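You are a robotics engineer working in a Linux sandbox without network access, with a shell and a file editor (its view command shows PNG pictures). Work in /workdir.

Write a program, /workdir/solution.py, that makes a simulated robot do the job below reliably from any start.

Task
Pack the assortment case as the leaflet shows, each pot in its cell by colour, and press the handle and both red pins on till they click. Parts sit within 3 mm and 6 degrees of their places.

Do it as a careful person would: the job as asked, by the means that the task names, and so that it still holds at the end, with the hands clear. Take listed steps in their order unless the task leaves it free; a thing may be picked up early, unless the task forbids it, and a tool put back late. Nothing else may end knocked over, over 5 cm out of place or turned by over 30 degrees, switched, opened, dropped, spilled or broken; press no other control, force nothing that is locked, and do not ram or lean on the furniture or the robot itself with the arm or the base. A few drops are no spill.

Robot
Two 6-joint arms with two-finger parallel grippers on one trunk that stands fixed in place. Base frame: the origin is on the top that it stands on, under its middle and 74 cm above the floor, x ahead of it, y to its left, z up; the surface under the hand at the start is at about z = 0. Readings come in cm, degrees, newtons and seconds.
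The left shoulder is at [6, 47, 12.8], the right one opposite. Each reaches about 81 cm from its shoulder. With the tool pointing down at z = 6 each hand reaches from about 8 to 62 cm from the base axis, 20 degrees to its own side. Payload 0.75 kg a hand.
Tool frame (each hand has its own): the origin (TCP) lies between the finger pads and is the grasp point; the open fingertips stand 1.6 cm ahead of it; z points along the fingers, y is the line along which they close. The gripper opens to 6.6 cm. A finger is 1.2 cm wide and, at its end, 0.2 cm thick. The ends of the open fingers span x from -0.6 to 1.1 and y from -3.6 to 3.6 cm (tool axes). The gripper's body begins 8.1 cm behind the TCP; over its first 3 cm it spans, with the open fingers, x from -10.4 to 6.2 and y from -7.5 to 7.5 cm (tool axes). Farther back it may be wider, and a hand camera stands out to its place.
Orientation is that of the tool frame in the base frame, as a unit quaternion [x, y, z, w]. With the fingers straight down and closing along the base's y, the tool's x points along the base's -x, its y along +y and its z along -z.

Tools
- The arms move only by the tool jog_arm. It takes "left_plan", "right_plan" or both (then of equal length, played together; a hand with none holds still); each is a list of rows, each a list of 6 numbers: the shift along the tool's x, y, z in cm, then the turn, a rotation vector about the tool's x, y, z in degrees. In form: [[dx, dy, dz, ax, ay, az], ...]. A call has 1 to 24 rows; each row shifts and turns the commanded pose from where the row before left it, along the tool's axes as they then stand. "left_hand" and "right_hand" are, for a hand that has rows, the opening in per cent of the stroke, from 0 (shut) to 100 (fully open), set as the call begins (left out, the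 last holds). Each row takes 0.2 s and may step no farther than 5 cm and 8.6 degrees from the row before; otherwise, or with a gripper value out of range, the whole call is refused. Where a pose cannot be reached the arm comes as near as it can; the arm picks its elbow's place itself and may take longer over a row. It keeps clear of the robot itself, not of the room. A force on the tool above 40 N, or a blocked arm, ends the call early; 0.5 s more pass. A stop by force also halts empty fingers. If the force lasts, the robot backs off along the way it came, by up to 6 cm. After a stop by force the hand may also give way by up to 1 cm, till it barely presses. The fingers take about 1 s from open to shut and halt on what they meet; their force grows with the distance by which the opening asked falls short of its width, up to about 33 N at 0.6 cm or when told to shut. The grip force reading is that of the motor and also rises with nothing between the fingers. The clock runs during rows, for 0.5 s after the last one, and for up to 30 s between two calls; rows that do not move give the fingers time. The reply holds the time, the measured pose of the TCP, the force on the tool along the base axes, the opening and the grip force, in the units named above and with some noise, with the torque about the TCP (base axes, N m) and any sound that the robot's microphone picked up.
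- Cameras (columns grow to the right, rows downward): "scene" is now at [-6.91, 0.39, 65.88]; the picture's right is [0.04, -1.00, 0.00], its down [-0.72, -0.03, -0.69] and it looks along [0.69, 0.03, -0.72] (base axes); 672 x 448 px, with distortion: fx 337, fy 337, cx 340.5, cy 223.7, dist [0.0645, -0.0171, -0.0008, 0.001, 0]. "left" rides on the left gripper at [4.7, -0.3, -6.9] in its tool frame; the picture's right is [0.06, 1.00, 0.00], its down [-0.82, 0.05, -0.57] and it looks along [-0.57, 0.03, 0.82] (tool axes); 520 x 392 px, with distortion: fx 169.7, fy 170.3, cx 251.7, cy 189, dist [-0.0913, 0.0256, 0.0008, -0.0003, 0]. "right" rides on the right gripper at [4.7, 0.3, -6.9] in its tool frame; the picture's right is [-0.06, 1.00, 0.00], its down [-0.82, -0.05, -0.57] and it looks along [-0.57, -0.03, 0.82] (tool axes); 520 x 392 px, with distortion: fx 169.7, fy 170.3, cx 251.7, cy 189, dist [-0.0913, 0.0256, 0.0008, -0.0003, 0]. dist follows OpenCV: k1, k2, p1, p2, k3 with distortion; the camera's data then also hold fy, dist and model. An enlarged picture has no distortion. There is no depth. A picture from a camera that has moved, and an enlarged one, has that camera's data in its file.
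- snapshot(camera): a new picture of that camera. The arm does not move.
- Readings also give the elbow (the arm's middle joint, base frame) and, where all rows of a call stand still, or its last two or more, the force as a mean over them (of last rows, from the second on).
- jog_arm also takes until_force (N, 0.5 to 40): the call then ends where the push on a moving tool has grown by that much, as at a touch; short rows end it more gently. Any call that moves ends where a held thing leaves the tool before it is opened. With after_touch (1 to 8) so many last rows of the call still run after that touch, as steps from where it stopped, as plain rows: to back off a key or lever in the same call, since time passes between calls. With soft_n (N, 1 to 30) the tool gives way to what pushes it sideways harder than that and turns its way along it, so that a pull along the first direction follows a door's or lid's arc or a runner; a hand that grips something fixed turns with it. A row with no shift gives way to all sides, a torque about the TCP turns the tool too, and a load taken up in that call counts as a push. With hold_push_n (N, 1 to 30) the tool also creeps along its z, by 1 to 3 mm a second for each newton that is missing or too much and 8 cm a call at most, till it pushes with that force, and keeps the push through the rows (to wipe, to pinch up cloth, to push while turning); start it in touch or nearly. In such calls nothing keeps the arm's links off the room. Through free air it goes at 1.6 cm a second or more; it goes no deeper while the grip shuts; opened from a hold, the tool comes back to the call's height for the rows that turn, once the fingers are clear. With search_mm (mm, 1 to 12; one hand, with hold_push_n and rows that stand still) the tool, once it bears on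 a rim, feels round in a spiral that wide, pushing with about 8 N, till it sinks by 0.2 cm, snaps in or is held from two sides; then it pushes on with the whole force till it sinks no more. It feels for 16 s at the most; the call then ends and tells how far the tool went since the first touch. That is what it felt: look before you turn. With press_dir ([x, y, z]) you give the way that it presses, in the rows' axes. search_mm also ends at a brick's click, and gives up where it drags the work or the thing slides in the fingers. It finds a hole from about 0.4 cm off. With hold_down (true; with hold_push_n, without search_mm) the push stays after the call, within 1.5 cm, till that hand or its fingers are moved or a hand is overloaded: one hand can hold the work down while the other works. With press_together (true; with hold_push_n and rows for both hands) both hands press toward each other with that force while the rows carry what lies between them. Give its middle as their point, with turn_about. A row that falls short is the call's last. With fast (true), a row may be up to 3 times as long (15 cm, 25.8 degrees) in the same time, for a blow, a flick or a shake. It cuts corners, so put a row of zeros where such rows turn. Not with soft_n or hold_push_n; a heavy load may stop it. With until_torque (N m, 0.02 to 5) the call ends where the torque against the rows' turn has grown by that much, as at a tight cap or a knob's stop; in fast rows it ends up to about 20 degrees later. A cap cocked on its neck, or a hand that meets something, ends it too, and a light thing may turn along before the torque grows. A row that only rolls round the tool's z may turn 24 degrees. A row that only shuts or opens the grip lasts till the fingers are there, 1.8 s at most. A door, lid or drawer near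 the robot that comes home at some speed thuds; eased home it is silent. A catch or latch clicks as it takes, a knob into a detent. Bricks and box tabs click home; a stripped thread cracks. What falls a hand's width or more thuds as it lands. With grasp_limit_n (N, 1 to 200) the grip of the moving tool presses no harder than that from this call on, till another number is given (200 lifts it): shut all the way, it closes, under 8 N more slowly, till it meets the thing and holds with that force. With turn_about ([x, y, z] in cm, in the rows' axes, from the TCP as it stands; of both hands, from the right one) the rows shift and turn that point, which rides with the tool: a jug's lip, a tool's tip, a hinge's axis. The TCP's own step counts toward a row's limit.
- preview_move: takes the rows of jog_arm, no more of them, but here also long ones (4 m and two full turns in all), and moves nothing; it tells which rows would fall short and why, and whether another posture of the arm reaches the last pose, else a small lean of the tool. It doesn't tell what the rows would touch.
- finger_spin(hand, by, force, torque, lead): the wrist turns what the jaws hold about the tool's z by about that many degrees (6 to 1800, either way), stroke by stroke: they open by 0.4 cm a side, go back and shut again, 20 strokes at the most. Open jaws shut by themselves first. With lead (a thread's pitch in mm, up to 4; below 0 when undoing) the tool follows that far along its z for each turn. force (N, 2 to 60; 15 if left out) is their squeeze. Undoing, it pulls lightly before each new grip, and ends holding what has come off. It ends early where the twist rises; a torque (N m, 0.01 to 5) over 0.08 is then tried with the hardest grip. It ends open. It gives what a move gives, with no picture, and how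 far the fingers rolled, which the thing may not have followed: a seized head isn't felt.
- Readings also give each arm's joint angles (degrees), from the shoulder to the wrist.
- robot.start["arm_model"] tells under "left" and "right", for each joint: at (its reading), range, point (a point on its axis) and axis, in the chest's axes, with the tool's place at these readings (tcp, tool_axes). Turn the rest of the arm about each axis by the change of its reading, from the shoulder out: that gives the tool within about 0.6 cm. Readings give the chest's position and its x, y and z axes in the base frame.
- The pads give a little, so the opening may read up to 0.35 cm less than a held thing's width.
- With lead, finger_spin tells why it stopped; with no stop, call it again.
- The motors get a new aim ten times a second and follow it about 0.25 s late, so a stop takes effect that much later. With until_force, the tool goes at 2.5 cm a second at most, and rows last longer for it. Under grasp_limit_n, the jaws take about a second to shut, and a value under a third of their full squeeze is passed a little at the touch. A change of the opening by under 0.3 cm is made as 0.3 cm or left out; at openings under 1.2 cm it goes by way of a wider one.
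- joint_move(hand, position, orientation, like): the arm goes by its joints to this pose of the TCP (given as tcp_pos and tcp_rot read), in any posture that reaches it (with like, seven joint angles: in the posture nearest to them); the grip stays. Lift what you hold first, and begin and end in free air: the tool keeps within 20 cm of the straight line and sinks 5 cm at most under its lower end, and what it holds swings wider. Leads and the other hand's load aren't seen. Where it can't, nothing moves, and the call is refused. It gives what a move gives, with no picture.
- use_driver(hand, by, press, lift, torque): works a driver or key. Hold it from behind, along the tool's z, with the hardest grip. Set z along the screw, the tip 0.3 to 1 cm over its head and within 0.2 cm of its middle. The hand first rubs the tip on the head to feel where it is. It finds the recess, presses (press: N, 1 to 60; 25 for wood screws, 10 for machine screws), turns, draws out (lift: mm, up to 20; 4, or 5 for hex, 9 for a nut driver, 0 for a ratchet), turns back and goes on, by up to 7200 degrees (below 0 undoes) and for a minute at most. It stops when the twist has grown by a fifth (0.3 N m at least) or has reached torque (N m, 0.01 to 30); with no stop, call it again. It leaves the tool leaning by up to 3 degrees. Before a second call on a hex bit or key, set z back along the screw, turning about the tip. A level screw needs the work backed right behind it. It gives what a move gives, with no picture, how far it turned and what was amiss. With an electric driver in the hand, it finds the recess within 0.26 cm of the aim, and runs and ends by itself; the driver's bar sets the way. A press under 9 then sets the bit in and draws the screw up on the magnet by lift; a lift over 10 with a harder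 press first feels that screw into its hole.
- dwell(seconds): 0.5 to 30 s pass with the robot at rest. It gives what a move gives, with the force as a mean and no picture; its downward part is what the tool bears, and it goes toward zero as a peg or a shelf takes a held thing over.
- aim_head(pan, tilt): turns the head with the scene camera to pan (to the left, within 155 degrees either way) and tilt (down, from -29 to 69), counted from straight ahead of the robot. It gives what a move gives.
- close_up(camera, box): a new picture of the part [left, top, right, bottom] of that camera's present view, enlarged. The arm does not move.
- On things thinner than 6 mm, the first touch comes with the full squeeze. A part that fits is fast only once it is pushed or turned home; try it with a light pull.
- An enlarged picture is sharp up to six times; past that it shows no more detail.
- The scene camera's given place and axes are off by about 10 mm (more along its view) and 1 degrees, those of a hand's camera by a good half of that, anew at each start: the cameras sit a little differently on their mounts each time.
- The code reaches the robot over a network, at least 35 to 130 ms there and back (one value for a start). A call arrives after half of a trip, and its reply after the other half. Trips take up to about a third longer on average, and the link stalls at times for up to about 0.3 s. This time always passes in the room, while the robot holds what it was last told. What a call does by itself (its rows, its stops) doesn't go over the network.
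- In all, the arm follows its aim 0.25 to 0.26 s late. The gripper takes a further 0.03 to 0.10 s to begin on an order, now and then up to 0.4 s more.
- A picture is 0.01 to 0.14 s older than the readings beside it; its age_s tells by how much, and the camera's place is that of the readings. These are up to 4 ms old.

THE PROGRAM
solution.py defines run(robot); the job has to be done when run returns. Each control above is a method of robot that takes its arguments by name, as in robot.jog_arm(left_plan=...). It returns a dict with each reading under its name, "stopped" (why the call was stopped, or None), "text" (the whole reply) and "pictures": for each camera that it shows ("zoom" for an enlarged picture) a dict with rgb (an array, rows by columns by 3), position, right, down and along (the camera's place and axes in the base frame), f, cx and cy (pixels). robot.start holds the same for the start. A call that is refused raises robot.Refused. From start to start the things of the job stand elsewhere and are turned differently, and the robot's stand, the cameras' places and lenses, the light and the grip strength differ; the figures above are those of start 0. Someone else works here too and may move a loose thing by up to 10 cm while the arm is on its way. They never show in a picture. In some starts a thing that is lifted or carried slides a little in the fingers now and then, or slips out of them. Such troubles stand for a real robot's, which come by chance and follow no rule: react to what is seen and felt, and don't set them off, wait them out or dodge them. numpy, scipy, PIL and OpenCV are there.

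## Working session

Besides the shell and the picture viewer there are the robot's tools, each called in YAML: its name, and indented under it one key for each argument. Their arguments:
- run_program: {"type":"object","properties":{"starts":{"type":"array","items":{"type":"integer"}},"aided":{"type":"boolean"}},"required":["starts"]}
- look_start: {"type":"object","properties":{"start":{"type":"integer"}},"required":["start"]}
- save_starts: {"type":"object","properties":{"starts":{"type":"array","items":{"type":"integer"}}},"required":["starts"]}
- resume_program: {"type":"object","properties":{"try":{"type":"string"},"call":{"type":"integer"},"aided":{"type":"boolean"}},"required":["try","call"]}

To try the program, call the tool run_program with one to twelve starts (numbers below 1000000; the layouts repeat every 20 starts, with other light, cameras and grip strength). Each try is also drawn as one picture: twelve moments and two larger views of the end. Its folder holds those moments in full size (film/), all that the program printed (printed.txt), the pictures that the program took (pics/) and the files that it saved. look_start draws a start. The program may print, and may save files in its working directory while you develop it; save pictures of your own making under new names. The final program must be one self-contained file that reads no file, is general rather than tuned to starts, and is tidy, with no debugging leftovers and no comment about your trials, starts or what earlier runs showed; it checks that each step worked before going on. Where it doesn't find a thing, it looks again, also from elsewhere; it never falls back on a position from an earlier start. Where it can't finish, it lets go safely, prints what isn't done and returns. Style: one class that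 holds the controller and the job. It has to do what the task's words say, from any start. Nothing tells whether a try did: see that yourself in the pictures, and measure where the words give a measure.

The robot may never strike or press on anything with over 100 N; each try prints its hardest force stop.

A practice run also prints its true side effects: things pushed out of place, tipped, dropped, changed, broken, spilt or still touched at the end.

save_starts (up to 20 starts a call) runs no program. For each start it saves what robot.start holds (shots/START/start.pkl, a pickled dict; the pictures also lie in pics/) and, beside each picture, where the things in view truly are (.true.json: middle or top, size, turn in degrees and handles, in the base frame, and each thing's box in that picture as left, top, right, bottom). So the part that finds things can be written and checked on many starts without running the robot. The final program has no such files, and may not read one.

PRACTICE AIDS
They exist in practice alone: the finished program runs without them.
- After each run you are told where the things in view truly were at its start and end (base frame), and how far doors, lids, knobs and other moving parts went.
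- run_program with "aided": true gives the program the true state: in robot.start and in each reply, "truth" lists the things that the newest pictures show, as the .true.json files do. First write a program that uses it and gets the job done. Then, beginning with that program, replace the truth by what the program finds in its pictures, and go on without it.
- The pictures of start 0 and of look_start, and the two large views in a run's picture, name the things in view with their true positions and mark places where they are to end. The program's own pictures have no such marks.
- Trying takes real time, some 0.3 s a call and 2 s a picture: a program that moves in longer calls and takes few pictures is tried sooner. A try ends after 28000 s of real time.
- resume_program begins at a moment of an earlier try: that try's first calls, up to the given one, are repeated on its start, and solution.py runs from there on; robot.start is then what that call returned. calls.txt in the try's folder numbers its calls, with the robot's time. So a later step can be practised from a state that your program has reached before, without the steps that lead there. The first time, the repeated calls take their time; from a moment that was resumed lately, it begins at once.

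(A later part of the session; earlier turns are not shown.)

```bash
cd /workdir && cat src/60_hands.py
```

```text
    # ------------------------------------------------------------------ taking, passing and releasing parts

    def attach(self, name, parent):
        T = self.where(name)
        self.place(name, T if parent is None else inverse(self.where(parent)) @ T, parent)

    def loosen(self, name, shift, degrees):
        """Allows for a part to have shifted and turned."""
        self.doubt[name] = widen(self.doubt[name], self.leeway(name, shift, degrees))

    def find_again(self, hand, name, also=(), scene=True):
        """Looks at a part, with a wider search if need be.  Returns False if it is clearly not there."""
        seen = self.look(hand, [name, *also], scene)[name]
        if seen is False and not scene:
            return self.find_again(hand, name, also)
        return seen is not False or self.reconsider(name, [self.frames[name][1]], self.leeway(name, 0.6, 9))

    def lose(self, name, why="is not where it should be"):
        """Forgets where a part is, so that it will be searched for."""
        for hand in HANDS:
            if self.held[hand] == name and self.opening[hand] > SHUT:
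                self.lay_down(hand)
            elif self.held[hand] == name:
                self.held[hand] = None
        self.seated.pop(name, None)
        self.lost_at = self.middle(name)
        self.drop_part(name)
        raise Trouble(f"the {name} {why}")

    def holding(self, hand):
        """Whether the fingers are held apart by about the width of the part."""
        width = self.grasp[hand].width
        return max(width - 0.6, SHUT) < self.opening[hand] < width + 0.5

    def hold(self, hand, name, aim):
        """Notes that the fingers have shut on a part, which they set square and midway between them."""
        shut = self.where(hand) @ pose(PAD)
        twist = gap(self.where(name) @ aim @ pose(PAD), shut) * (1, 0, 1, 0, 1, 0)
        self.place(name, pose(PAD) @ inverse(nudge(twist)) @ pose(-PAD) @ inverse(aim), hand)
        self.as_taken[hand] = self.frames[name][1], self.leeway(name, (0.08, 0.05, 0.08), (1, 0.8, 1), shut)
        self.held = {hand: name, other(hand): None}
        self.seated.pop(name, None)

    def watch(self, hand, also=(), swings=()):
        """Checks that the hand still has its part, and finds how it sits in the fingers now."""
        name, (before, doubt) = self.held[hand], self.as_taken[hand]
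        self.frames[name], self.doubt[name] = (hand, before), doubt
        seen = self.look(hand, [name, *also], True)[name]
        poses = [pose(PAD, about(Y, angle)) @ pose(-PAD) @ inverse(self.grasp[hand].pose) for angle in swings]
        slide = self.leeway(name, (0.5, 0.05, 0.5), (1.5, 7, 1.5), self.where(hand) @ pose(PAD))
        if self.reconsider(name, [before] + poses, slide):
            self.as_taken[hand] = self.frames[name][1], self.doubt[name]
        elif seen is False and swings:
            self.lose(name)
        elif seen is False:
            raise Trouble(f"the {name} has shifted in the fingers")

    def show(self, hand):
        """Holds a part up before the scene camera, to find it even if it has swung far in the fingers."""
        self.travel(hand, self.showing_pose(hand))
        self.watch(hand, swings=range(-90, 91, 15))

    def close_in(self, hand, name, grasp, aim, approach):
        """Brings the open fingers round a part, steering by its picture, and shuts them."""
        self.glide(hand, approach(self.where(name) @ aim, 1.8))
        if not self.find_again(hand, name, scene=False):
            self.lose(name)
        self.glide(hand, self.where(name) @ aim, 0.7)
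        self.settle(hand, self.where(name) @ aim, [PAD], 0.2)
        if apart(self.where(hand), self.where(name) @ aim)[0] > 0.6:
            raise Trouble(f"the fingers do not get round the {name}")
        if np.ptp(self.corners(self.shapes[name], self.where(name))[:, 2]) < 0.7:
            self.bear_down(hand, self.joints_for(hand, raised(self.where(name) @ aim, -0.15)), 2)
        self.grasp[hand] = grasp
        self.grip(hand, 0)
        if not self.holding(hand):
            self.grip(hand, grasp.width + GAPE)
            self.loosen(name, 0.5, 8)
            raise Trouble(f"the fingers missed the {name}")
        self.hold(hand, name, aim)

    def take(self, hand, name, grasp, T):
        """Picks up a part with the tool at about pose T, unless a closer look calls for another grasp."""
        self.park(other(hand))
        aim = inverse(self.where(name)) @ T
        room = self.clearance(hand, self.joints_for(hand, T)[None], grasp.width + GAPE, [name] + self.arm_shapes())[0]
        self.travel(hand, backed(T, 5), grasp.width + (GAPE if room > -0.2 else GAPE / 2))
        self.loosen(name, (0.15, 0.15, 0.01), (0.2, 0.2, 1.5))
        if not self.find_again(hand, name, scene=np.linalg.norm(self.doubt[name][:3]) > 0.45):
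            self.lose(name)
        far, angle = apart(T, self.where(name) @ aim)
        if far > 0.8 or angle > 8:
            return
        self.close_in(hand, name, grasp, aim, backed)
        self.glide(hand, raised(self.where(hand), 3.5), free=False)
        self.watch(hand)

    def hand_over(self, giver, name, T, grasp):
        """Holds a part at pose T for the other hand to take with a grasp."""
        taker = other(giver)

        def drawn_back(tool, distance):
            return tool @ pose(-distance * Z)

        self.park(taker)
        self.travel(giver, T @ inverse(self.frames[name][1]))
        self.watch(giver)
        self.travel(taker, drawn_back(self.where(name) @ grasp.pose, 9), grasp.width + GAPE)
        self.look(taker)
        self.glide(taker, drawn_back(self.where(name) @ grasp.pose, 4.5))
        self.loosen(name, 0.08, 0.5)
        if not self.find_again(taker, name, scene=False):
            self.glide(taker, drawn_back(self.where(taker), 5))
            raise Trouble(f"the {taker} hand does not see the {name}")
        try:
            self.close_in(taker, name, grasp, grasp.pose, drawn_back)
        except Trouble:
            self.glide(taker, drawn_back(self.where(taker), 7), free=False)
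            raise
        self.grip(giver, self.grasp[giver].width + GAPE)
        self.glide(giver, drawn_back(self.where(giver), 6))
        self.park(giver)
        self.watch(taker)

    def release(self, hand, frame):
        """Lets go of the held part, which then belongs to a frame, and draws the hand back."""
        name = self.held[hand]
        self.attach(name, frame)
        self.held[hand] = None
        self.grip(hand, self.opening[hand] + 0.9)
        self.glide(hand, backed(self.where(hand), 4), 0.7, free=False)
        self.loosen(name, 0.2, 3)

    def lay_down(self, hand):
        """Lets go of the held part on the free table, the same way up if the arm allows it."""
        name = self.held[hand]
        spot, inside = self.spare_site(name).pose[:3, 3], self.frames[name][1]
        points = np.vstack([carry(inside, self.shapes[name]["edges"][::4, :3]), self.hand_balls(self.opening[hand])[:, :3]])
        poses = np.concatenate([self.spins(24) @ pose(rotation=R) for R in (self.where(hand)[:3, :3], DOWN)])
        for T in poses:
            T[:3, 3] = np.r_[(spot - carry(T @ inside, self.shapes[name]["middle"]))[:2], 0.25 - carry(T, points)[:, 2].min()]
        q = self.joints_for(hand, poses)
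        cramped = np.maximum(0.2 - self.clearance(hand, q, self.opening[hand], ["table"], name), 0)
        T = poses[np.argmin(self.strain(q) + np.repeat([0, 2], 24) + 5 * cramped)]
        self.travel(hand, raised(T, 4))
        self.glide(hand, T, 0.5, free=False, until_force=15)
        self.release(hand, None)
        self.loosen(name, 0.5, 8)

    def set_aside(self, name):
        """Moves a part to the free table with any grasp; if none gets at it, a part that hems it in."""
        far = {part: np.linalg.norm(self.middle(part) - self.middle(name)) for part in self.parts
               if part == name or self.parts[part].endswith(("pot", "pin"))}
        for part in sorted((part for part in far if far[part] < self.shapes[name]["radius"] + 4), key=far.get):
            options = [(cost, hand, hold, T) for hand in HANDS
                       for hold, T, cost in zip(KINDS[self.parts[part]].grasps, *self.pick_costs(hand, part))]
            cost, hand, hold, T = min(options, key=lambda option: option[0])
            if np.isfinite(cost) and not any(self.held.values()):
                self.take(hand, part, hold, T)
                break
        for hand in HANDS:
            if self.held[hand]:
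                self.lay_down(hand)

    def fetch(self, name, site):
        """Gets a part into a hand that can fit it at a site.  Returns the hand, and the site turned to suit it."""
        for _ in range(8):
            route = self.route(name, site)
            if not np.isfinite(route.cost):
                self.set_aside(name)
                break
            elif self.held[route.hand] != name:
                self.take(route.hand, name, route.grasp, route.pick)
            elif route.meeting:
                self.hand_over(route.hand, name, *route.meeting)
            elif route.final:
                return route.hand, route.site
            else:
                self.stand(route.hand, route.site, 3)
        raise Trouble(f"no grasp serves for the {name}")

    # ------------------------------------------------------------------ fitting parts

    def aim(self, hand, site, height=0.0):
        """The tool pose that has the held part at a height above a site."""
        return raised(self.where(site.frame) @ site.pose, height) @ inverse(self.frames[self.held[hand]][1])

    def misfit(self, name, site):
        """How far a part's foot is across from a site and above it, and by how many degrees it leans."""
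        D = inverse(self.where(site.frame) @ site.pose) @ self.where(name)
        return np.hypot(D[0, 3], D[1, 3]), D[2, 3], np.degrees(np.arccos(np.clip(D[2, 2], -1, 1)))

    def sits(self, name, site):
        """Whether a part is down at a site and level.  Only pots have room to stand off their places."""
        across, height, lean = self.misfit(name, site)
        rise = abs(self.where(name)[2, 1]) * self.shapes[name]["half"][1]
        level = rise < 0.4 and (lean < 4.5 or "divider" in name)
        return across < (0.2 if "pot" in name else 0.4) and height < 0.25 and level

    def verify(self, hand, name, site):
        if not self.find_again(hand, name):
            self.lose(name)
        if site.frame == "case" and not self.sits(name, site):
            self.seated.pop(name, None)
            raise Trouble(f"the {name} sits askew")

    def arrive(self, hand, site, height, also=()):
        """Carries the held part to a height above a site."""
        self.travel(hand, self.aim(hand, site, height))
        self.watch(hand, also)

    def line_up(self, hand, site, height, tolerance=0.07, also=()):
        """Holds the part at a height right above a site, as the pictures show it."""
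        name = self.held[hand]
        reach = self.shapes[name]["half"][1] * (KINDS[self.parts[name]].turns == 2)
        self.glide(hand, self.aim(hand, site, height), 0.7)
        for _ in range(3):
            before = self.aim(hand, site, height)
            self.watch(hand, also)
            feet = carry(self.frames[name][1], np.outer(SIDES, reach * Y))
            self.settle(hand, self.aim(hand, site, height), feet, tolerance)
            if apart(before, self.aim(hand, site, height))[0] < 0.25:
                break

    def lower(self, hand, site, most=8, enough=0.04):
        """Lowers the held part till it is down or bears some newtons.  Returns how high it still is."""
        name = self.held[hand]
        T = raised(self.where(hand), -self.misfit(name, site)[1])
        self.glide(hand, raised(T, enough - 0.14), 0.3, free=False)
        for newtons in range(2, most + 1, 3):
            if self.misfit(name, site)[1] < enough:
                break
            self.bear_down(hand, self.joints_for(hand, T), newtons)
        self.relax(hand)
        return self.misfit(name, site)[1]

    def stand(self, hand, site, height):
        """Stands the held part on a site, coming down from a height."""
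        name, tolerance = self.held[hand], 0.07 if site.frame == "case" else 0.3
        self.arrive(hand, site, height)
        self.line_up(hand, site, 0.9, 2 * tolerance)
        self.glide(hand, self.aim(hand, site, 0.25), 0.3, free=False)
        self.settle(hand, self.aim(hand, site, 0.25), [self.frames[name][1][:3, 3]], tolerance)
        if self.misfit(name, site)[1] > 0.6:
            raise Trouble(f"the {name} does not go down")
        self.release(hand, site.frame)
        self.place(name, pose(np.r_[self.frames[name][1][:2, 3], site.pose[2, 3]], site.pose[:3, :3]), site.frame)
        self.doubt[name] = self.leeway(name, (0.25, 0.25, 0.02), (0.2, 0.2, 3))
        self.verify(hand, name, site)

    def fit_pot(self, hand, site):
        self.stand(hand, site, 5.8)

    def fit_divider(self, hand, site):
        """Puts the far end of a divider into its slot first, and slides it to the wall before levelling it."""
        name = self.held[hand]
        half, depth = self.shapes[name]["half"][1], RIM - FLOOR
        way = -np.sign(carry(inverse(self.frames[name][1]), PAD)[1])

        def slanted(drop, slide):
            return Site(site.frame, site.pose @ pose(way * slide * Y, about(X, -way * np.degrees(drop / half))))

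        self.arrive(hand, slanted(0.45, -0.2), depth + 2.5)
        self.line_up(hand, slanted(0.45, -0.2), depth + 0.45 + 0.45)
        for drop, slide, height in ((0.45, -0.2, depth - 0.25), (0.45, 0.3, depth - 0.25), (0.3, 0.2, depth - 1), (0, 0, 1)):
            self.glide(hand, self.aim(hand, slanted(drop, slide), height), 0.3, free=False)
            if self.misfit(name, site)[1] > height + 0.5:
                raise Trouble(f"the {name} does not enter its slots")
        if self.lower(hand, site) > 0.3:
            raise Trouble(f"the {name} does not go down")
        self.release(hand, site.frame)
        self.inspect(hand, name, site)

    def inspect(self, hand, name, site):
        """Looks at a part from its side, to see that it sits at its site."""
        self.place(name, site.pose, site.frame)
        self.doubt[name] = self.leeway(name, 0.15, 1.2)
        self.travel(hand, self.viewpoint(hand, self.where(name) @ pose(self.shapes[name]["middle"])), FULL_OPENING)
        self.verify(hand, name, site)

    def push(self, hand, most):
        """Pushes down harder and harder, till there is a click or the fingers slide."""
        q = self.joints_for(hand, raised(self.where(hand), -0.1))
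        for newtons in range(8, most + 1, 3):
            height = self.where(hand)[2, 3]
            if self.clicked or not self.bear_down(hand, q, newtons) or self.where(hand)[2, 3] < height - 0.35:
                break
        self.relax(hand)

    def tamp(self, hand, name):
        """Presses a part home with the shut fingertips on its top."""
        self.release(hand, "case")
        if not self.find_again(hand, name):
            self.lose(name)
        top = 2 * self.shapes[name]["middle"][2] * Z
        holds = [hold._replace(pose=hold.pose @ pose(-0.7 * Z)) for hold in grasps(X, [top], (0, 10, 20, 30), 0)]
        poses, costs = self.site_costs(hand, name, self.where(name), holds, 0)
        aim = inverse(self.where(name)) @ poses[costs.argmin()]
        self.travel(hand, raised(self.where(name) @ aim, 1.5), 0)
        self.look(hand, [name], True)
        self.settle(hand, raised(self.where(name) @ aim, 0.8), [PAD + 0.7 * Z], 0.1)
        self.glide(hand, raised(self.where(name) @ aim, -0.1), 0.3, free=False)
        self.push(hand, 32)
        self.glide(hand, raised(self.where(hand), 4), 0.7, free=False)
        self.loosen(name, 0.2, 3)

    def press_home(self, hand, site):
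        """Presses the held part onto a site till it clicks; by its top if it slides in the fingers."""
        name, self.clicked = self.held[hand], False
        self.lower(hand, site, 5)
        if not self.clicked:
            self.push(hand, 23)
        if not self.clicked:
            self.watch(hand)
            across, height, lean = self.misfit(name, site)
            if across > 0.25 or height > 0.7 or lean > 6:
                raise Trouble(f"the {name} does not go on")
            self.tamp(hand, name)
        if not self.clicked:
            raise Trouble(f"the {name} does not click")

    def fit_handle(self, hand, site):
        name, lid = self.held[hand], site.frame
        self.arrive(hand, site, 3.5, [lid])
        if not self.find_again(hand, lid):
            self.lose(lid)
        self.line_up(hand, site, 1.3, also=[lid])
        self.press_home(hand, site)
        whole = self.add_part("lid with handle", self.where(lid), spread(0.15, 1.5))
        self.kit.subtract(["handle", "lid"])
        self.kit["lid with handle"] += 1
        for part in (name, lid):
            self.drop_part(part)
        if self.held[hand]:
            self.held[hand], self.grasp[hand] = whole, self.grasp[hand]._replace(pose=raised(self.grasp[hand].pose, 3.6))
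            self.place(whole, self.as_taken[hand][0] @ pose(-3.6 * Z), hand)
            self.as_taken[hand] = self.frames[whole][1], self.leeway(whole, 0.15, 1.5, self.where(hand) @ pose(PAD))
            self.glide(hand, raised(self.where(hand), 2.5), 0.5, free=False)
            self.watch(hand)

    def fit_lid(self, hand, site):
        name = self.held[hand]
        self.arrive(hand, site, 4.2)
        self.line_up(hand, site, RIM - LUG + 0.5)
        if self.lower(hand, site) > 0.25:
            raise Trouble("the lid does not go down")
        self.release(hand, site.frame)
        self.inspect(hand, name, site)

    def fit_pin(self, hand, site):
        name = self.held[hand]
        self.arrive(hand, site, 5)
        self.line_up(hand, site, 1.9 + 0.4)
        self.press_home(hand, site)
        if self.held[hand]:
            self.release(hand, site.frame)
        self.verify(hand, name, site)
```

```bash
cd /workdir && cat src/70_job.py src/90_run.py dev/hooks.py dev/d1.py dev/e3.py
```

```text
    # ------------------------------------------------------------------ the job

    def survey(self):
        """Finds the kit and returns the leaflet's colours, with the head turned another way if need be."""
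        for hand in HANDS:
            self.park(hand)
        for pan, tilt in ((0, 55), (0, 48), (12, 52), (-12, 52)):
            self.note(self.ask("aim_head", pan=pan, tilt=tilt))
            try:
                self.find_kit()
                self.sharpen_scene_camera()
                return self.read_leaflet()
            except Trouble as trouble:
                self.report(trouble)
        raise Trouble("the kit and its leaflet cannot be made out")

    def calibrate(self, hand):
        """Learns the errors of an arm and its camera from several views of the kit."""
        s = np.sign(self.shoulder[hand][1])
        self.travel(hand, pose((0, s * 14, 20), about(Z, -s * 45) @ DOWN))
        self.find_camera_mount(hand)
        self.grip(hand, FULL_OPENING)
        self.look(hand)
        for point, yaw, tilt in (((4, s * 24, 14), 40, 0), ((2, s * 12, 14), -100, 20), ((0, s * 18, 16), 0, -25)):
            T = pose(point, about(Z, s * yaw) @ about(Y, tilt) @ DOWN)
            if np.isfinite(self.strain(self.joints_for(hand, T), -LAST_RESERVE)):
                self.travel(hand, T)
                self.look(hand)
        self.park(hand)

    def get_ready(self):
        """Finds the kit and its parts, and calibrates the arms.  Returns the leaflet's steps."""
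        colours = self.survey()
        self.kit = Counter(["long divider", "pin", "pin", "handle", "lid"] + 3 * ["short divider"])
        self.kit.update(f"{colour} pot" for colour in colours)
        self.search()
        for hand in HANDS:
            self.persist(3, self.calibrate, hand)
        return self.steps(colours)

    def steps(self, colours):
        """The leaflet's steps, in their order."""
        steps = [Step("the long divider", "long divider", Site("case", pose(FLOOR * Z)), self.fit_divider)]
        steps += [Step(f"short divider {k + 1}", "short divider", Site("case", pose((0, y, FLOOR), ACROSS)), self.fit_divider)
                  for k, y in enumerate((-CELL, 0, CELL))]
        steps += [Step(f"the {colour} pot in cell {k + 1}", f"{colour} pot", Site("case", T), self.fit_pot)
                  for k, (colour, T) in enumerate(zip(colours, CELLS))]
        steps += [Step("the handle", "handle", Site("case", pose(3.6 * Z)), self.fit_handle),
                  Step("the lid", "lid with handle", Site("case", pose(LUG * Z)), self.fit_lid)]
        return steps + [Step(f"the {hand} pin", "pin", Site("case", pose((0, s * PIN_HOLE, PIN_FOOT))), self.fit_pin)
                        for hand, s in zip(HANDS, (1, -1))]

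    def undone(self, steps):
        done = [step.title for step in self.seated.values()]
        return [step for step in steps if step.title not in done]

    def choose(self, kind, site):
        """A part of a kind that is not yet fitted: one in a hand, else the one nearest to the site."""
        if self.missing() and not any(self.held.values()) or kind not in self.parts.values():
            self.search(kind)
        names = [name for name in self.parts if self.parts[name] == kind and name not in self.seated]
        if not names:
            raise Trouble(f"no {kind} can be found")
        point = (self.where(site.frame) @ site.pose)[:3, 3]
        name = min(names, key=lambda name: np.linalg.norm(self.middle(name) - point) * (name not in self.held.values()))
        self.make_sure(name)
        return name

    def strays(self):
        """The parts that lie in or on the case without being fitted."""
        return [name for name in self.parts if name not in self.seated and name not in self.held.values()
                and "lid" not in name and (np.abs(self.middle(name)[:2]) < (6, 12)).all()]

    def review(self):
        """Looks over the case to make sure that its pots, or else its lid and pins, are still in their places."""
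        names = [name for name in self.seated if name in self.parts and "divider" not in name]
        names = [name for name in names if "pot" not in name] or names
        hand = self.hover(np.array([0, 0, 8]), 24)
        for name in names:
            self.loosen(name, 0.08, 0.8)
        seen = self.look(hand, ["case", *names], True)
        for name in names:
            if not (seen[name] and self.sits(name, self.seated[name].site)):
                self.inspect(hand, name, self.seated[name].site)

    def install(self, step):
        """Fits one part at its site."""
        if step.kind in ("handle", "lid with handle") and not any(self.held.values()):
            self.review()
        site = Site(self.choose("lid", step.site), step.site.pose) if step.kind == "handle" else step.site
        name = self.choose(step.kind, site)
        for stray in set(self.strays()) - {name} if step.kind != "pin" else ():
            self.make_sure(stray)
            self.set_aside(stray)
            raise Trouble(f"the {stray} was in the way")
        step.fit(*self.fetch(name, site))
        self.seated[name] = step

    def advance(self, steps):
        """Takes the first step that is not done.  Returns True when all are, and a last look confirms it."""
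        for step in self.undone(steps)[:1]:
            return self.install(step)
        self.review()
        return True

    def recover(self):
        """Gets the hands up and away from the work after something went wrong."""
        for hand in HANDS:
            self.setbacks[hand].append(self.where(hand))
            self.in_step[hand] = False
            if self.where(hand)[2, 3] < 13:
                self.relax(hand)
                self.glide(hand, backed(self.where(hand), 3.5), 0.6, free=False)
        if self.kit:
            self.check_kit()
        for hand in sorted(HANDS, key=lambda hand: bool(self.held[hand])):
            if self.held[hand]:
                self.show(hand)
            else:
                self.park(hand)

    def report(self, trouble):
        print(f"Trying again: {trouble}.")

    def persist(self, tries, action, *arguments):
        """Carries out an action, and again from a safe place as long as it goes wrong, up to some tries."""
        for attempt in range(1, tries + 1):
            try:
                if attempt > 1:
                    self.recover()
                return action(*arguments)
            except (Trouble, self.robot.Refused, np.linalg.LinAlgError) as trouble:
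                if attempt == tries:
                    raise Trouble(trouble) from None
                self.report(trouble)

    def stand_clear(self):
        """Lays down whatever a hand still holds, and folds both arms back."""
        for hand in sorted(HANDS, key=lambda hand: bool(self.held[hand])):
            if self.held[hand]:
                self.lay_down(hand)
            self.park(hand)

    def pack(self):
        """Does the whole job, or as much of it as can be done in order."""
        steps = []
        try:
            steps = self.get_ready()
            if not any(self.persist(12, self.advance, steps) for _ in range(2 * len(steps))):
                raise Trouble("parts keep coming out of their places")
            print("The case is packed, closed and pinned.")
        except Trouble as trouble:
            undone = ", ".join(step.title for step in self.undone(steps)) or "the last check"
            print(f"Stopping: {trouble}.  Not done: {undone if steps else 'the whole job'}.")
        try:
            self.persist(3, self.stand_clear)
        except Trouble as trouble:
            print(f"The arms are not folded back: {trouble}.")


def run(robot):
    Packer(robot).pack()


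# ---- development only
import pickle, time, traceback, copy, sys, os
np.set_printoptions(suppress=True,precision=2,linewidth=200)
LOG=open('log.txt','w')
def log(*a): print(*a,file=LOG,flush=True)
class Stop(Exception): pass
class Spy:
    def __init__(s,r):
        s.r=r; s.start=r.start; s.Refused=r.Refused; s.truth=r.start.get('truth') or []; s.n=0; s.calls=[]; s.t=0
    def __getattr__(s,k):
        def f(**a):
            s.n+=1
            try: x=getattr(s.r,k)(**a)
            except s.r.Refused as e: log(s.n,'REFUSED',k,e); raise
            if x.get('truth'): s.truth=x['truth']
            s.t=x.get('t') or s.t
            s.calls.append((s.n,k,a,{q:(v if q!='pictures' else {c:{m:w for m,w in p.items() if m!='rgb'} for c,p in v.items()}) for q,v in x.items()}))
            extra=[l for l in x.get('text','').split('\n') if l and not l.startswith(('left','right','t:','chest','head pan','stops so far'))]
            if k in('snapshot','close_up'): extra=[l for l in extra if 'heard' in l]
            if x.get('stopped') or extra: log('  ',s.n,k,'stopped',x.get('stopped'),extra)
            return x
        return f
TRUE={'long divider':'long divider','short divider':'short divider','handle':'black case handle','lid':'clear case lid','lid with handle':'clear case lid','pin':'red locking pin',**{c+' pot':c+'-lidded pot' for c in CAPS}}
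class Dev(Packer):
    def __init__(s,robot):
        s.states=[]; s.O=None; s.pics=[]; s.troubles=0
        super().__init__(Spy(robot))
        t=[x for x in s.robot.truth if x['name']=='long divider']
        if t: s.O=np.array(t[0]['centre'])-[15.8,25.5,2.3]
    def state(s):
        d={k:v for k,v in s.__dict__.items() if k not in('robot','states','shapes','reply','pics','troubles','pictures')}
        d['grasp']={h:tuple(g) for h,g in s.grasp.items()}; d['seated']={n:(x.title,x.kind,tuple(x.site),None) for n,x in s.seated.items()}
        return copy.deepcopy(d)
    def err(s,name):
        if s.O is None: return ''
        c=s.middle(name) if 'with' not in name else carry(s.where(name),2.25*Z); t=[x for x in s.robot.truth if x['name']==TRUE.get(s.parts.get(name),'assortment case')+'']
        if not t: return 'no truth'
        x=min(t,key=lambda x:np.linalg.norm(np.array(x['centre'])-s.O-c)); T=s.where(name)
        return f"est-true {c-(np.array(x['centre'])-s.O)} true {np.array(x['centre'])-s.O} yaw {x['yaw']}/{np.degrees(np.arctan2(T[1,1],T[0,1])):.1f} tilt {x['tilt']}/{np.degrees(np.arccos(min(T[2,2],1))):.1f}"
    def picture(s,*a,**k):
        p=super().picture(*a,**k); p['n']=s.robot.n; s.pics=s.pics[-3:]+[p]; return p
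    def draw(s,pic,names,tag):
        im=pic['rgb'].astype(np.uint8); pr=s.probes(pic,[n for n in names if n in s.shapes])
        if len(pr['solid']):
            o,w=s.edge_hits(pic,pr,np.full(len(pr['solid']),4.)); ok=((np.abs(o)<1.5)&(w>0.25)).any(1)
            for p,g in zip(pr['pixels'].round().astype(int),ok): im[p[1],p[0]]=(0,255,0) if g else (255,0,255)
        cv2.putText(im,f"{pic['n']} {tag}",(4,14),0,.5,(255,255,0),1); os.makedirs('o',exist_ok=True); cv2.imwrite(f"o/{pic['n']:04d}.jpg",im[:,:,::-1],[1,92])
    def fit(s,*a,**k):
        r=super().fit(*a,**k); s.match=r[1]; return r
    def look(s,hand,parts=(),scene=False,**k):
        s.states.append((s.robot.n,(hand,parts,scene),s.state())); T=s.where(hand); t=time.process_time()
        seen=super().look(hand,parts,scene,**k); m=s.match; marks=[n for n in m if n not in parts]
        log(s.robot.n,'look',hand,'at',s.where(hand)[:3,3],'corr %.2f %.2f'%apart(T,s.where(hand)),'marks',np.round(sum(m[n] for n in marks)),'cpu %.1f'%(time.process_time()-t))
        for n in parts: log('     ',n,np.round(m.get(n,0)),{True:'',False:'UNSEEN',None:'HIDDEN'}[seen[n]],s.err(n))
        for p in s.pictures: s.draw(p,[n for n in m if n!=p.get('skip')],' '.join(parts))
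        return seen
    def reconsider(s,name,poses,doubt):
        sc=[]; f=s.fit; T=s.where(name)
        def g(*a):
            r=f(*a); sc.append((round(r[1][name][2]),)+tuple(np.round(apart(T,s.where(name)),2))); return r
        s.fit=g; r=super().reconsider(name,poses,doubt); del s.fit
        log('      recon',sc[0][0],' '.join('%d(%.2f,%.0f)'%x for x in sc[1:]),'MOVED '+s.err(name) if r else ''); return r
    def settle(s,hand,T,P,*a):
        n=s.robot.n; E=lambda:(carry(s.where(hand),P)-carry(T,P)).mean(0); e=E(); super().settle(hand,T,P,*a); log(s.robot.n,'settle',s.robot.n-n,'from',e,'to',E(),'%.2f'%apart(s.where(hand),T)[1])
    def bear_down(s,hand,q,n):
        T=s.where(hand); r=super().bear_down(hand,q,n); log(s.robot.n,'bear',n,'moved',s.where(hand)[:3,3]-T[:3,3],'F',s.reply[hand+'_force'],'w',s.opening[hand],'CLICK'*s.clicked); return r
    def route(s,name,site):
        t=time.process_time(); s.states.append((s.robot.n,('route',name,tuple(site)),s.state())); r=super().route(name,site)
        if not np.isfinite(r.cost): log('NO ROUTE',name); return r
        log('ROUTE',name,'%.2f'%r.cost,r.hand,carry(r.grasp.pose,PAD),r.grasp.pose[:3,2],'meet' if r.meeting else 'final' if r.final else 'spare','cpu %.1f'%(time.process_time()-t))
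        if r.meeting: log('   meet at',r.meeting[0][:3,3],'giver z',(r.meeting[0]@r.grasp.pose)[:3,2],'taker z',(r.meeting[0]@r.meeting[1].pose)[:3,2],carry(r.meeting[1].pose,PAD),r.meeting[1].pose[:3,2])
        return r
    def misfit(s,name,site):
        r=super().misfit(name,site)
        if name not in s.held.values(): log('   misfit',name,np.array(r))
        return r
    def lower(s,hand,site,*a):
        r=super().lower(hand,site,*a); log(s.robot.n,'lowered to',np.array(s.misfit(s.held[hand],site))); return r
    def gather(s,pics):
        old=set(s.parts); s.states.append((s.robot.n,'gather',s.state())); t=time.process_time(); super().gather(pics)
        log(s.robot.n,'gather: missing',s.missing(),'cpu %.1f'%(time.process_time()-t))
        for n in s.parts:
            if n not in old and np.linalg.norm(s.doubt[n][:3])>.3: log('     new',n,s.err(n))
    def spot_loose(s,kind,pics,*a):
        if len(pics)>1: s.states.append((s.robot.n,('spot',kind,[p['n'] for p in pics],a),s.state()))
        t=time.process_time(); T=super().spot_loose(kind,pics,*a)
        if len(pics)>1:
            if T is None: log(s.robot.n,'two views:',kind,'NOT FOUND')
            else:
                n=s.add_part(kind,T,spread(1,1)); log(s.robot.n,'two views:',kind,s.err(n),'cpu %.1f'%(time.process_time()-t))
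                for p in pics: s.draw(p,[n],kind)
                s.drop_part(n)
        return T
    def review(s):
        log(s.robot.n,'===== review'); super().review()
    def lay_down(s,hand):
        log(s.robot.n,'lay_down',s.held[hand]); super().lay_down(hand)
    def report(s,t):
        log(s.robot.n,'!!!! TROUBLE',t); print(s.robot.n,t); s.troubles+=1
        if s.troubles>MOST: raise Stop()
    def install(s,step):
        log('=====',step.title,'call',s.robot.n,'t',s.robot.t); super().install(step)
    def glide(s,hand,T,*a,**k):
        r=super().glide(hand,T,*a,**k); log(s.robot.n,'glide',hand,'err',s.where(hand)[:3,3]-T[:3,3],'%.2f'%apart(s.where(hand),T)[1],'F',s.reply[hand+'_force'],'w',s.opening[hand]); return r
    def travel(s,hand,T,*a,**k):
        r=super().travel(hand,T,*a,**k); log(s.robot.n,'travel',hand,T[:3,3],'err',s.where(hand)[:3,3]-T[:3,3],'q',np.degrees(s.q[hand]).round()); return r
    def grip(s,hand,o):
        super().grip(hand,o); log(s.robot.n,'grip',hand,round(o,2),'->',s.opening[hand],s.reply[hand+'_gripper_force'])
    def save(s):
        s.states.append((s.robot.n,None,s.state()))
        pickle.dump(dict(states=s.states,calls=s.robot.calls,start={k:v for k,v in s.robot.start.items()}),open('dev.pkl','wb'))
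def run(robot):
    p=Dev(robot); t=time.time()
    try: trial(p)
    except Stop: pass
    except Exception: log(traceback.format_exc()); print(traceback.format_exc()[-600:])
    log('END calls',p.robot.n,'sim t',p.robot.t,'real',round(time.time()-t),'cpu',round(time.process_time())); p.save()
_show=Dev.show
def show(s,hand):
    log(s.robot.n,'SHOW',s.held[hand]); _show(s,hand)
Dev.show=show
_send=Dev.send; _hold=Dev.hold
RNG=np.random.default_rng(0)
def hold(s,hand,name,aim):
    _hold(s,hand,name,aim); s.since=0
def send(s,hand,commands,**o):
    name=s.held[hand]
    if name and len(commands)>6:
        s.since=getattr(s,'since',0)+1
        k=s.parts[name]
        if DROPS.get(k) and s.since>=DROPS[k][0] and not s.where(hand)[2,3]<0:
            when=DROPS[k].pop(0); n=max(1,int(len(commands)*(RNG.uniform(.6,.9) if when==1 else RNG.uniform(.3,.95))))
            _send(s,hand,commands[:n],**o); log(s.robot.n,'#### DROP',name,'at',s.where(hand)[:3,3])
            s.grip(hand,s.opening[hand]+1.2); s.grip(hand,0); s.grip(hand,0)
            return _send(s,hand,commands[n-1:n],**o)
    return _send(s,hand,commands,**o)
_fit=Dev.fit_handle
def fit_handle(s,*a):
    _fit(s,*a); s.since=1
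Dev.send=send; Dev.hold=hold; Dev.fit_handle=fit_handle
def trial(p):
    global RNG,DROPS
    seed=int(abs(p.robot.start['pictures']['scene']['position'][0])*1e4+p.robot.start['pictures']['scene']['f']*100); RNG=np.random.default_rng(seed)
    w=lambda: int(RNG.choice([1,2]))
    f=p.steps
    if seed%2:
        DROPS={'long divider':[w()],'short divider':[w(),w()]}; p.steps=lambda c: f(c)[:4]
    else:
        DROPS={'handle':[w()],'lid with handle':[2],'pin':[w(),w()]}; p.steps=lambda c: f(c)[12:]
    print(DROPS); log(DROPS); p.pack()
MOST=14
def trial(p):
    if PART != slice(0,None):
        f=p.steps; p.steps=lambda c: f(c)[PART]
    p.pack()
PART=slice(0,None); MOST=10
```

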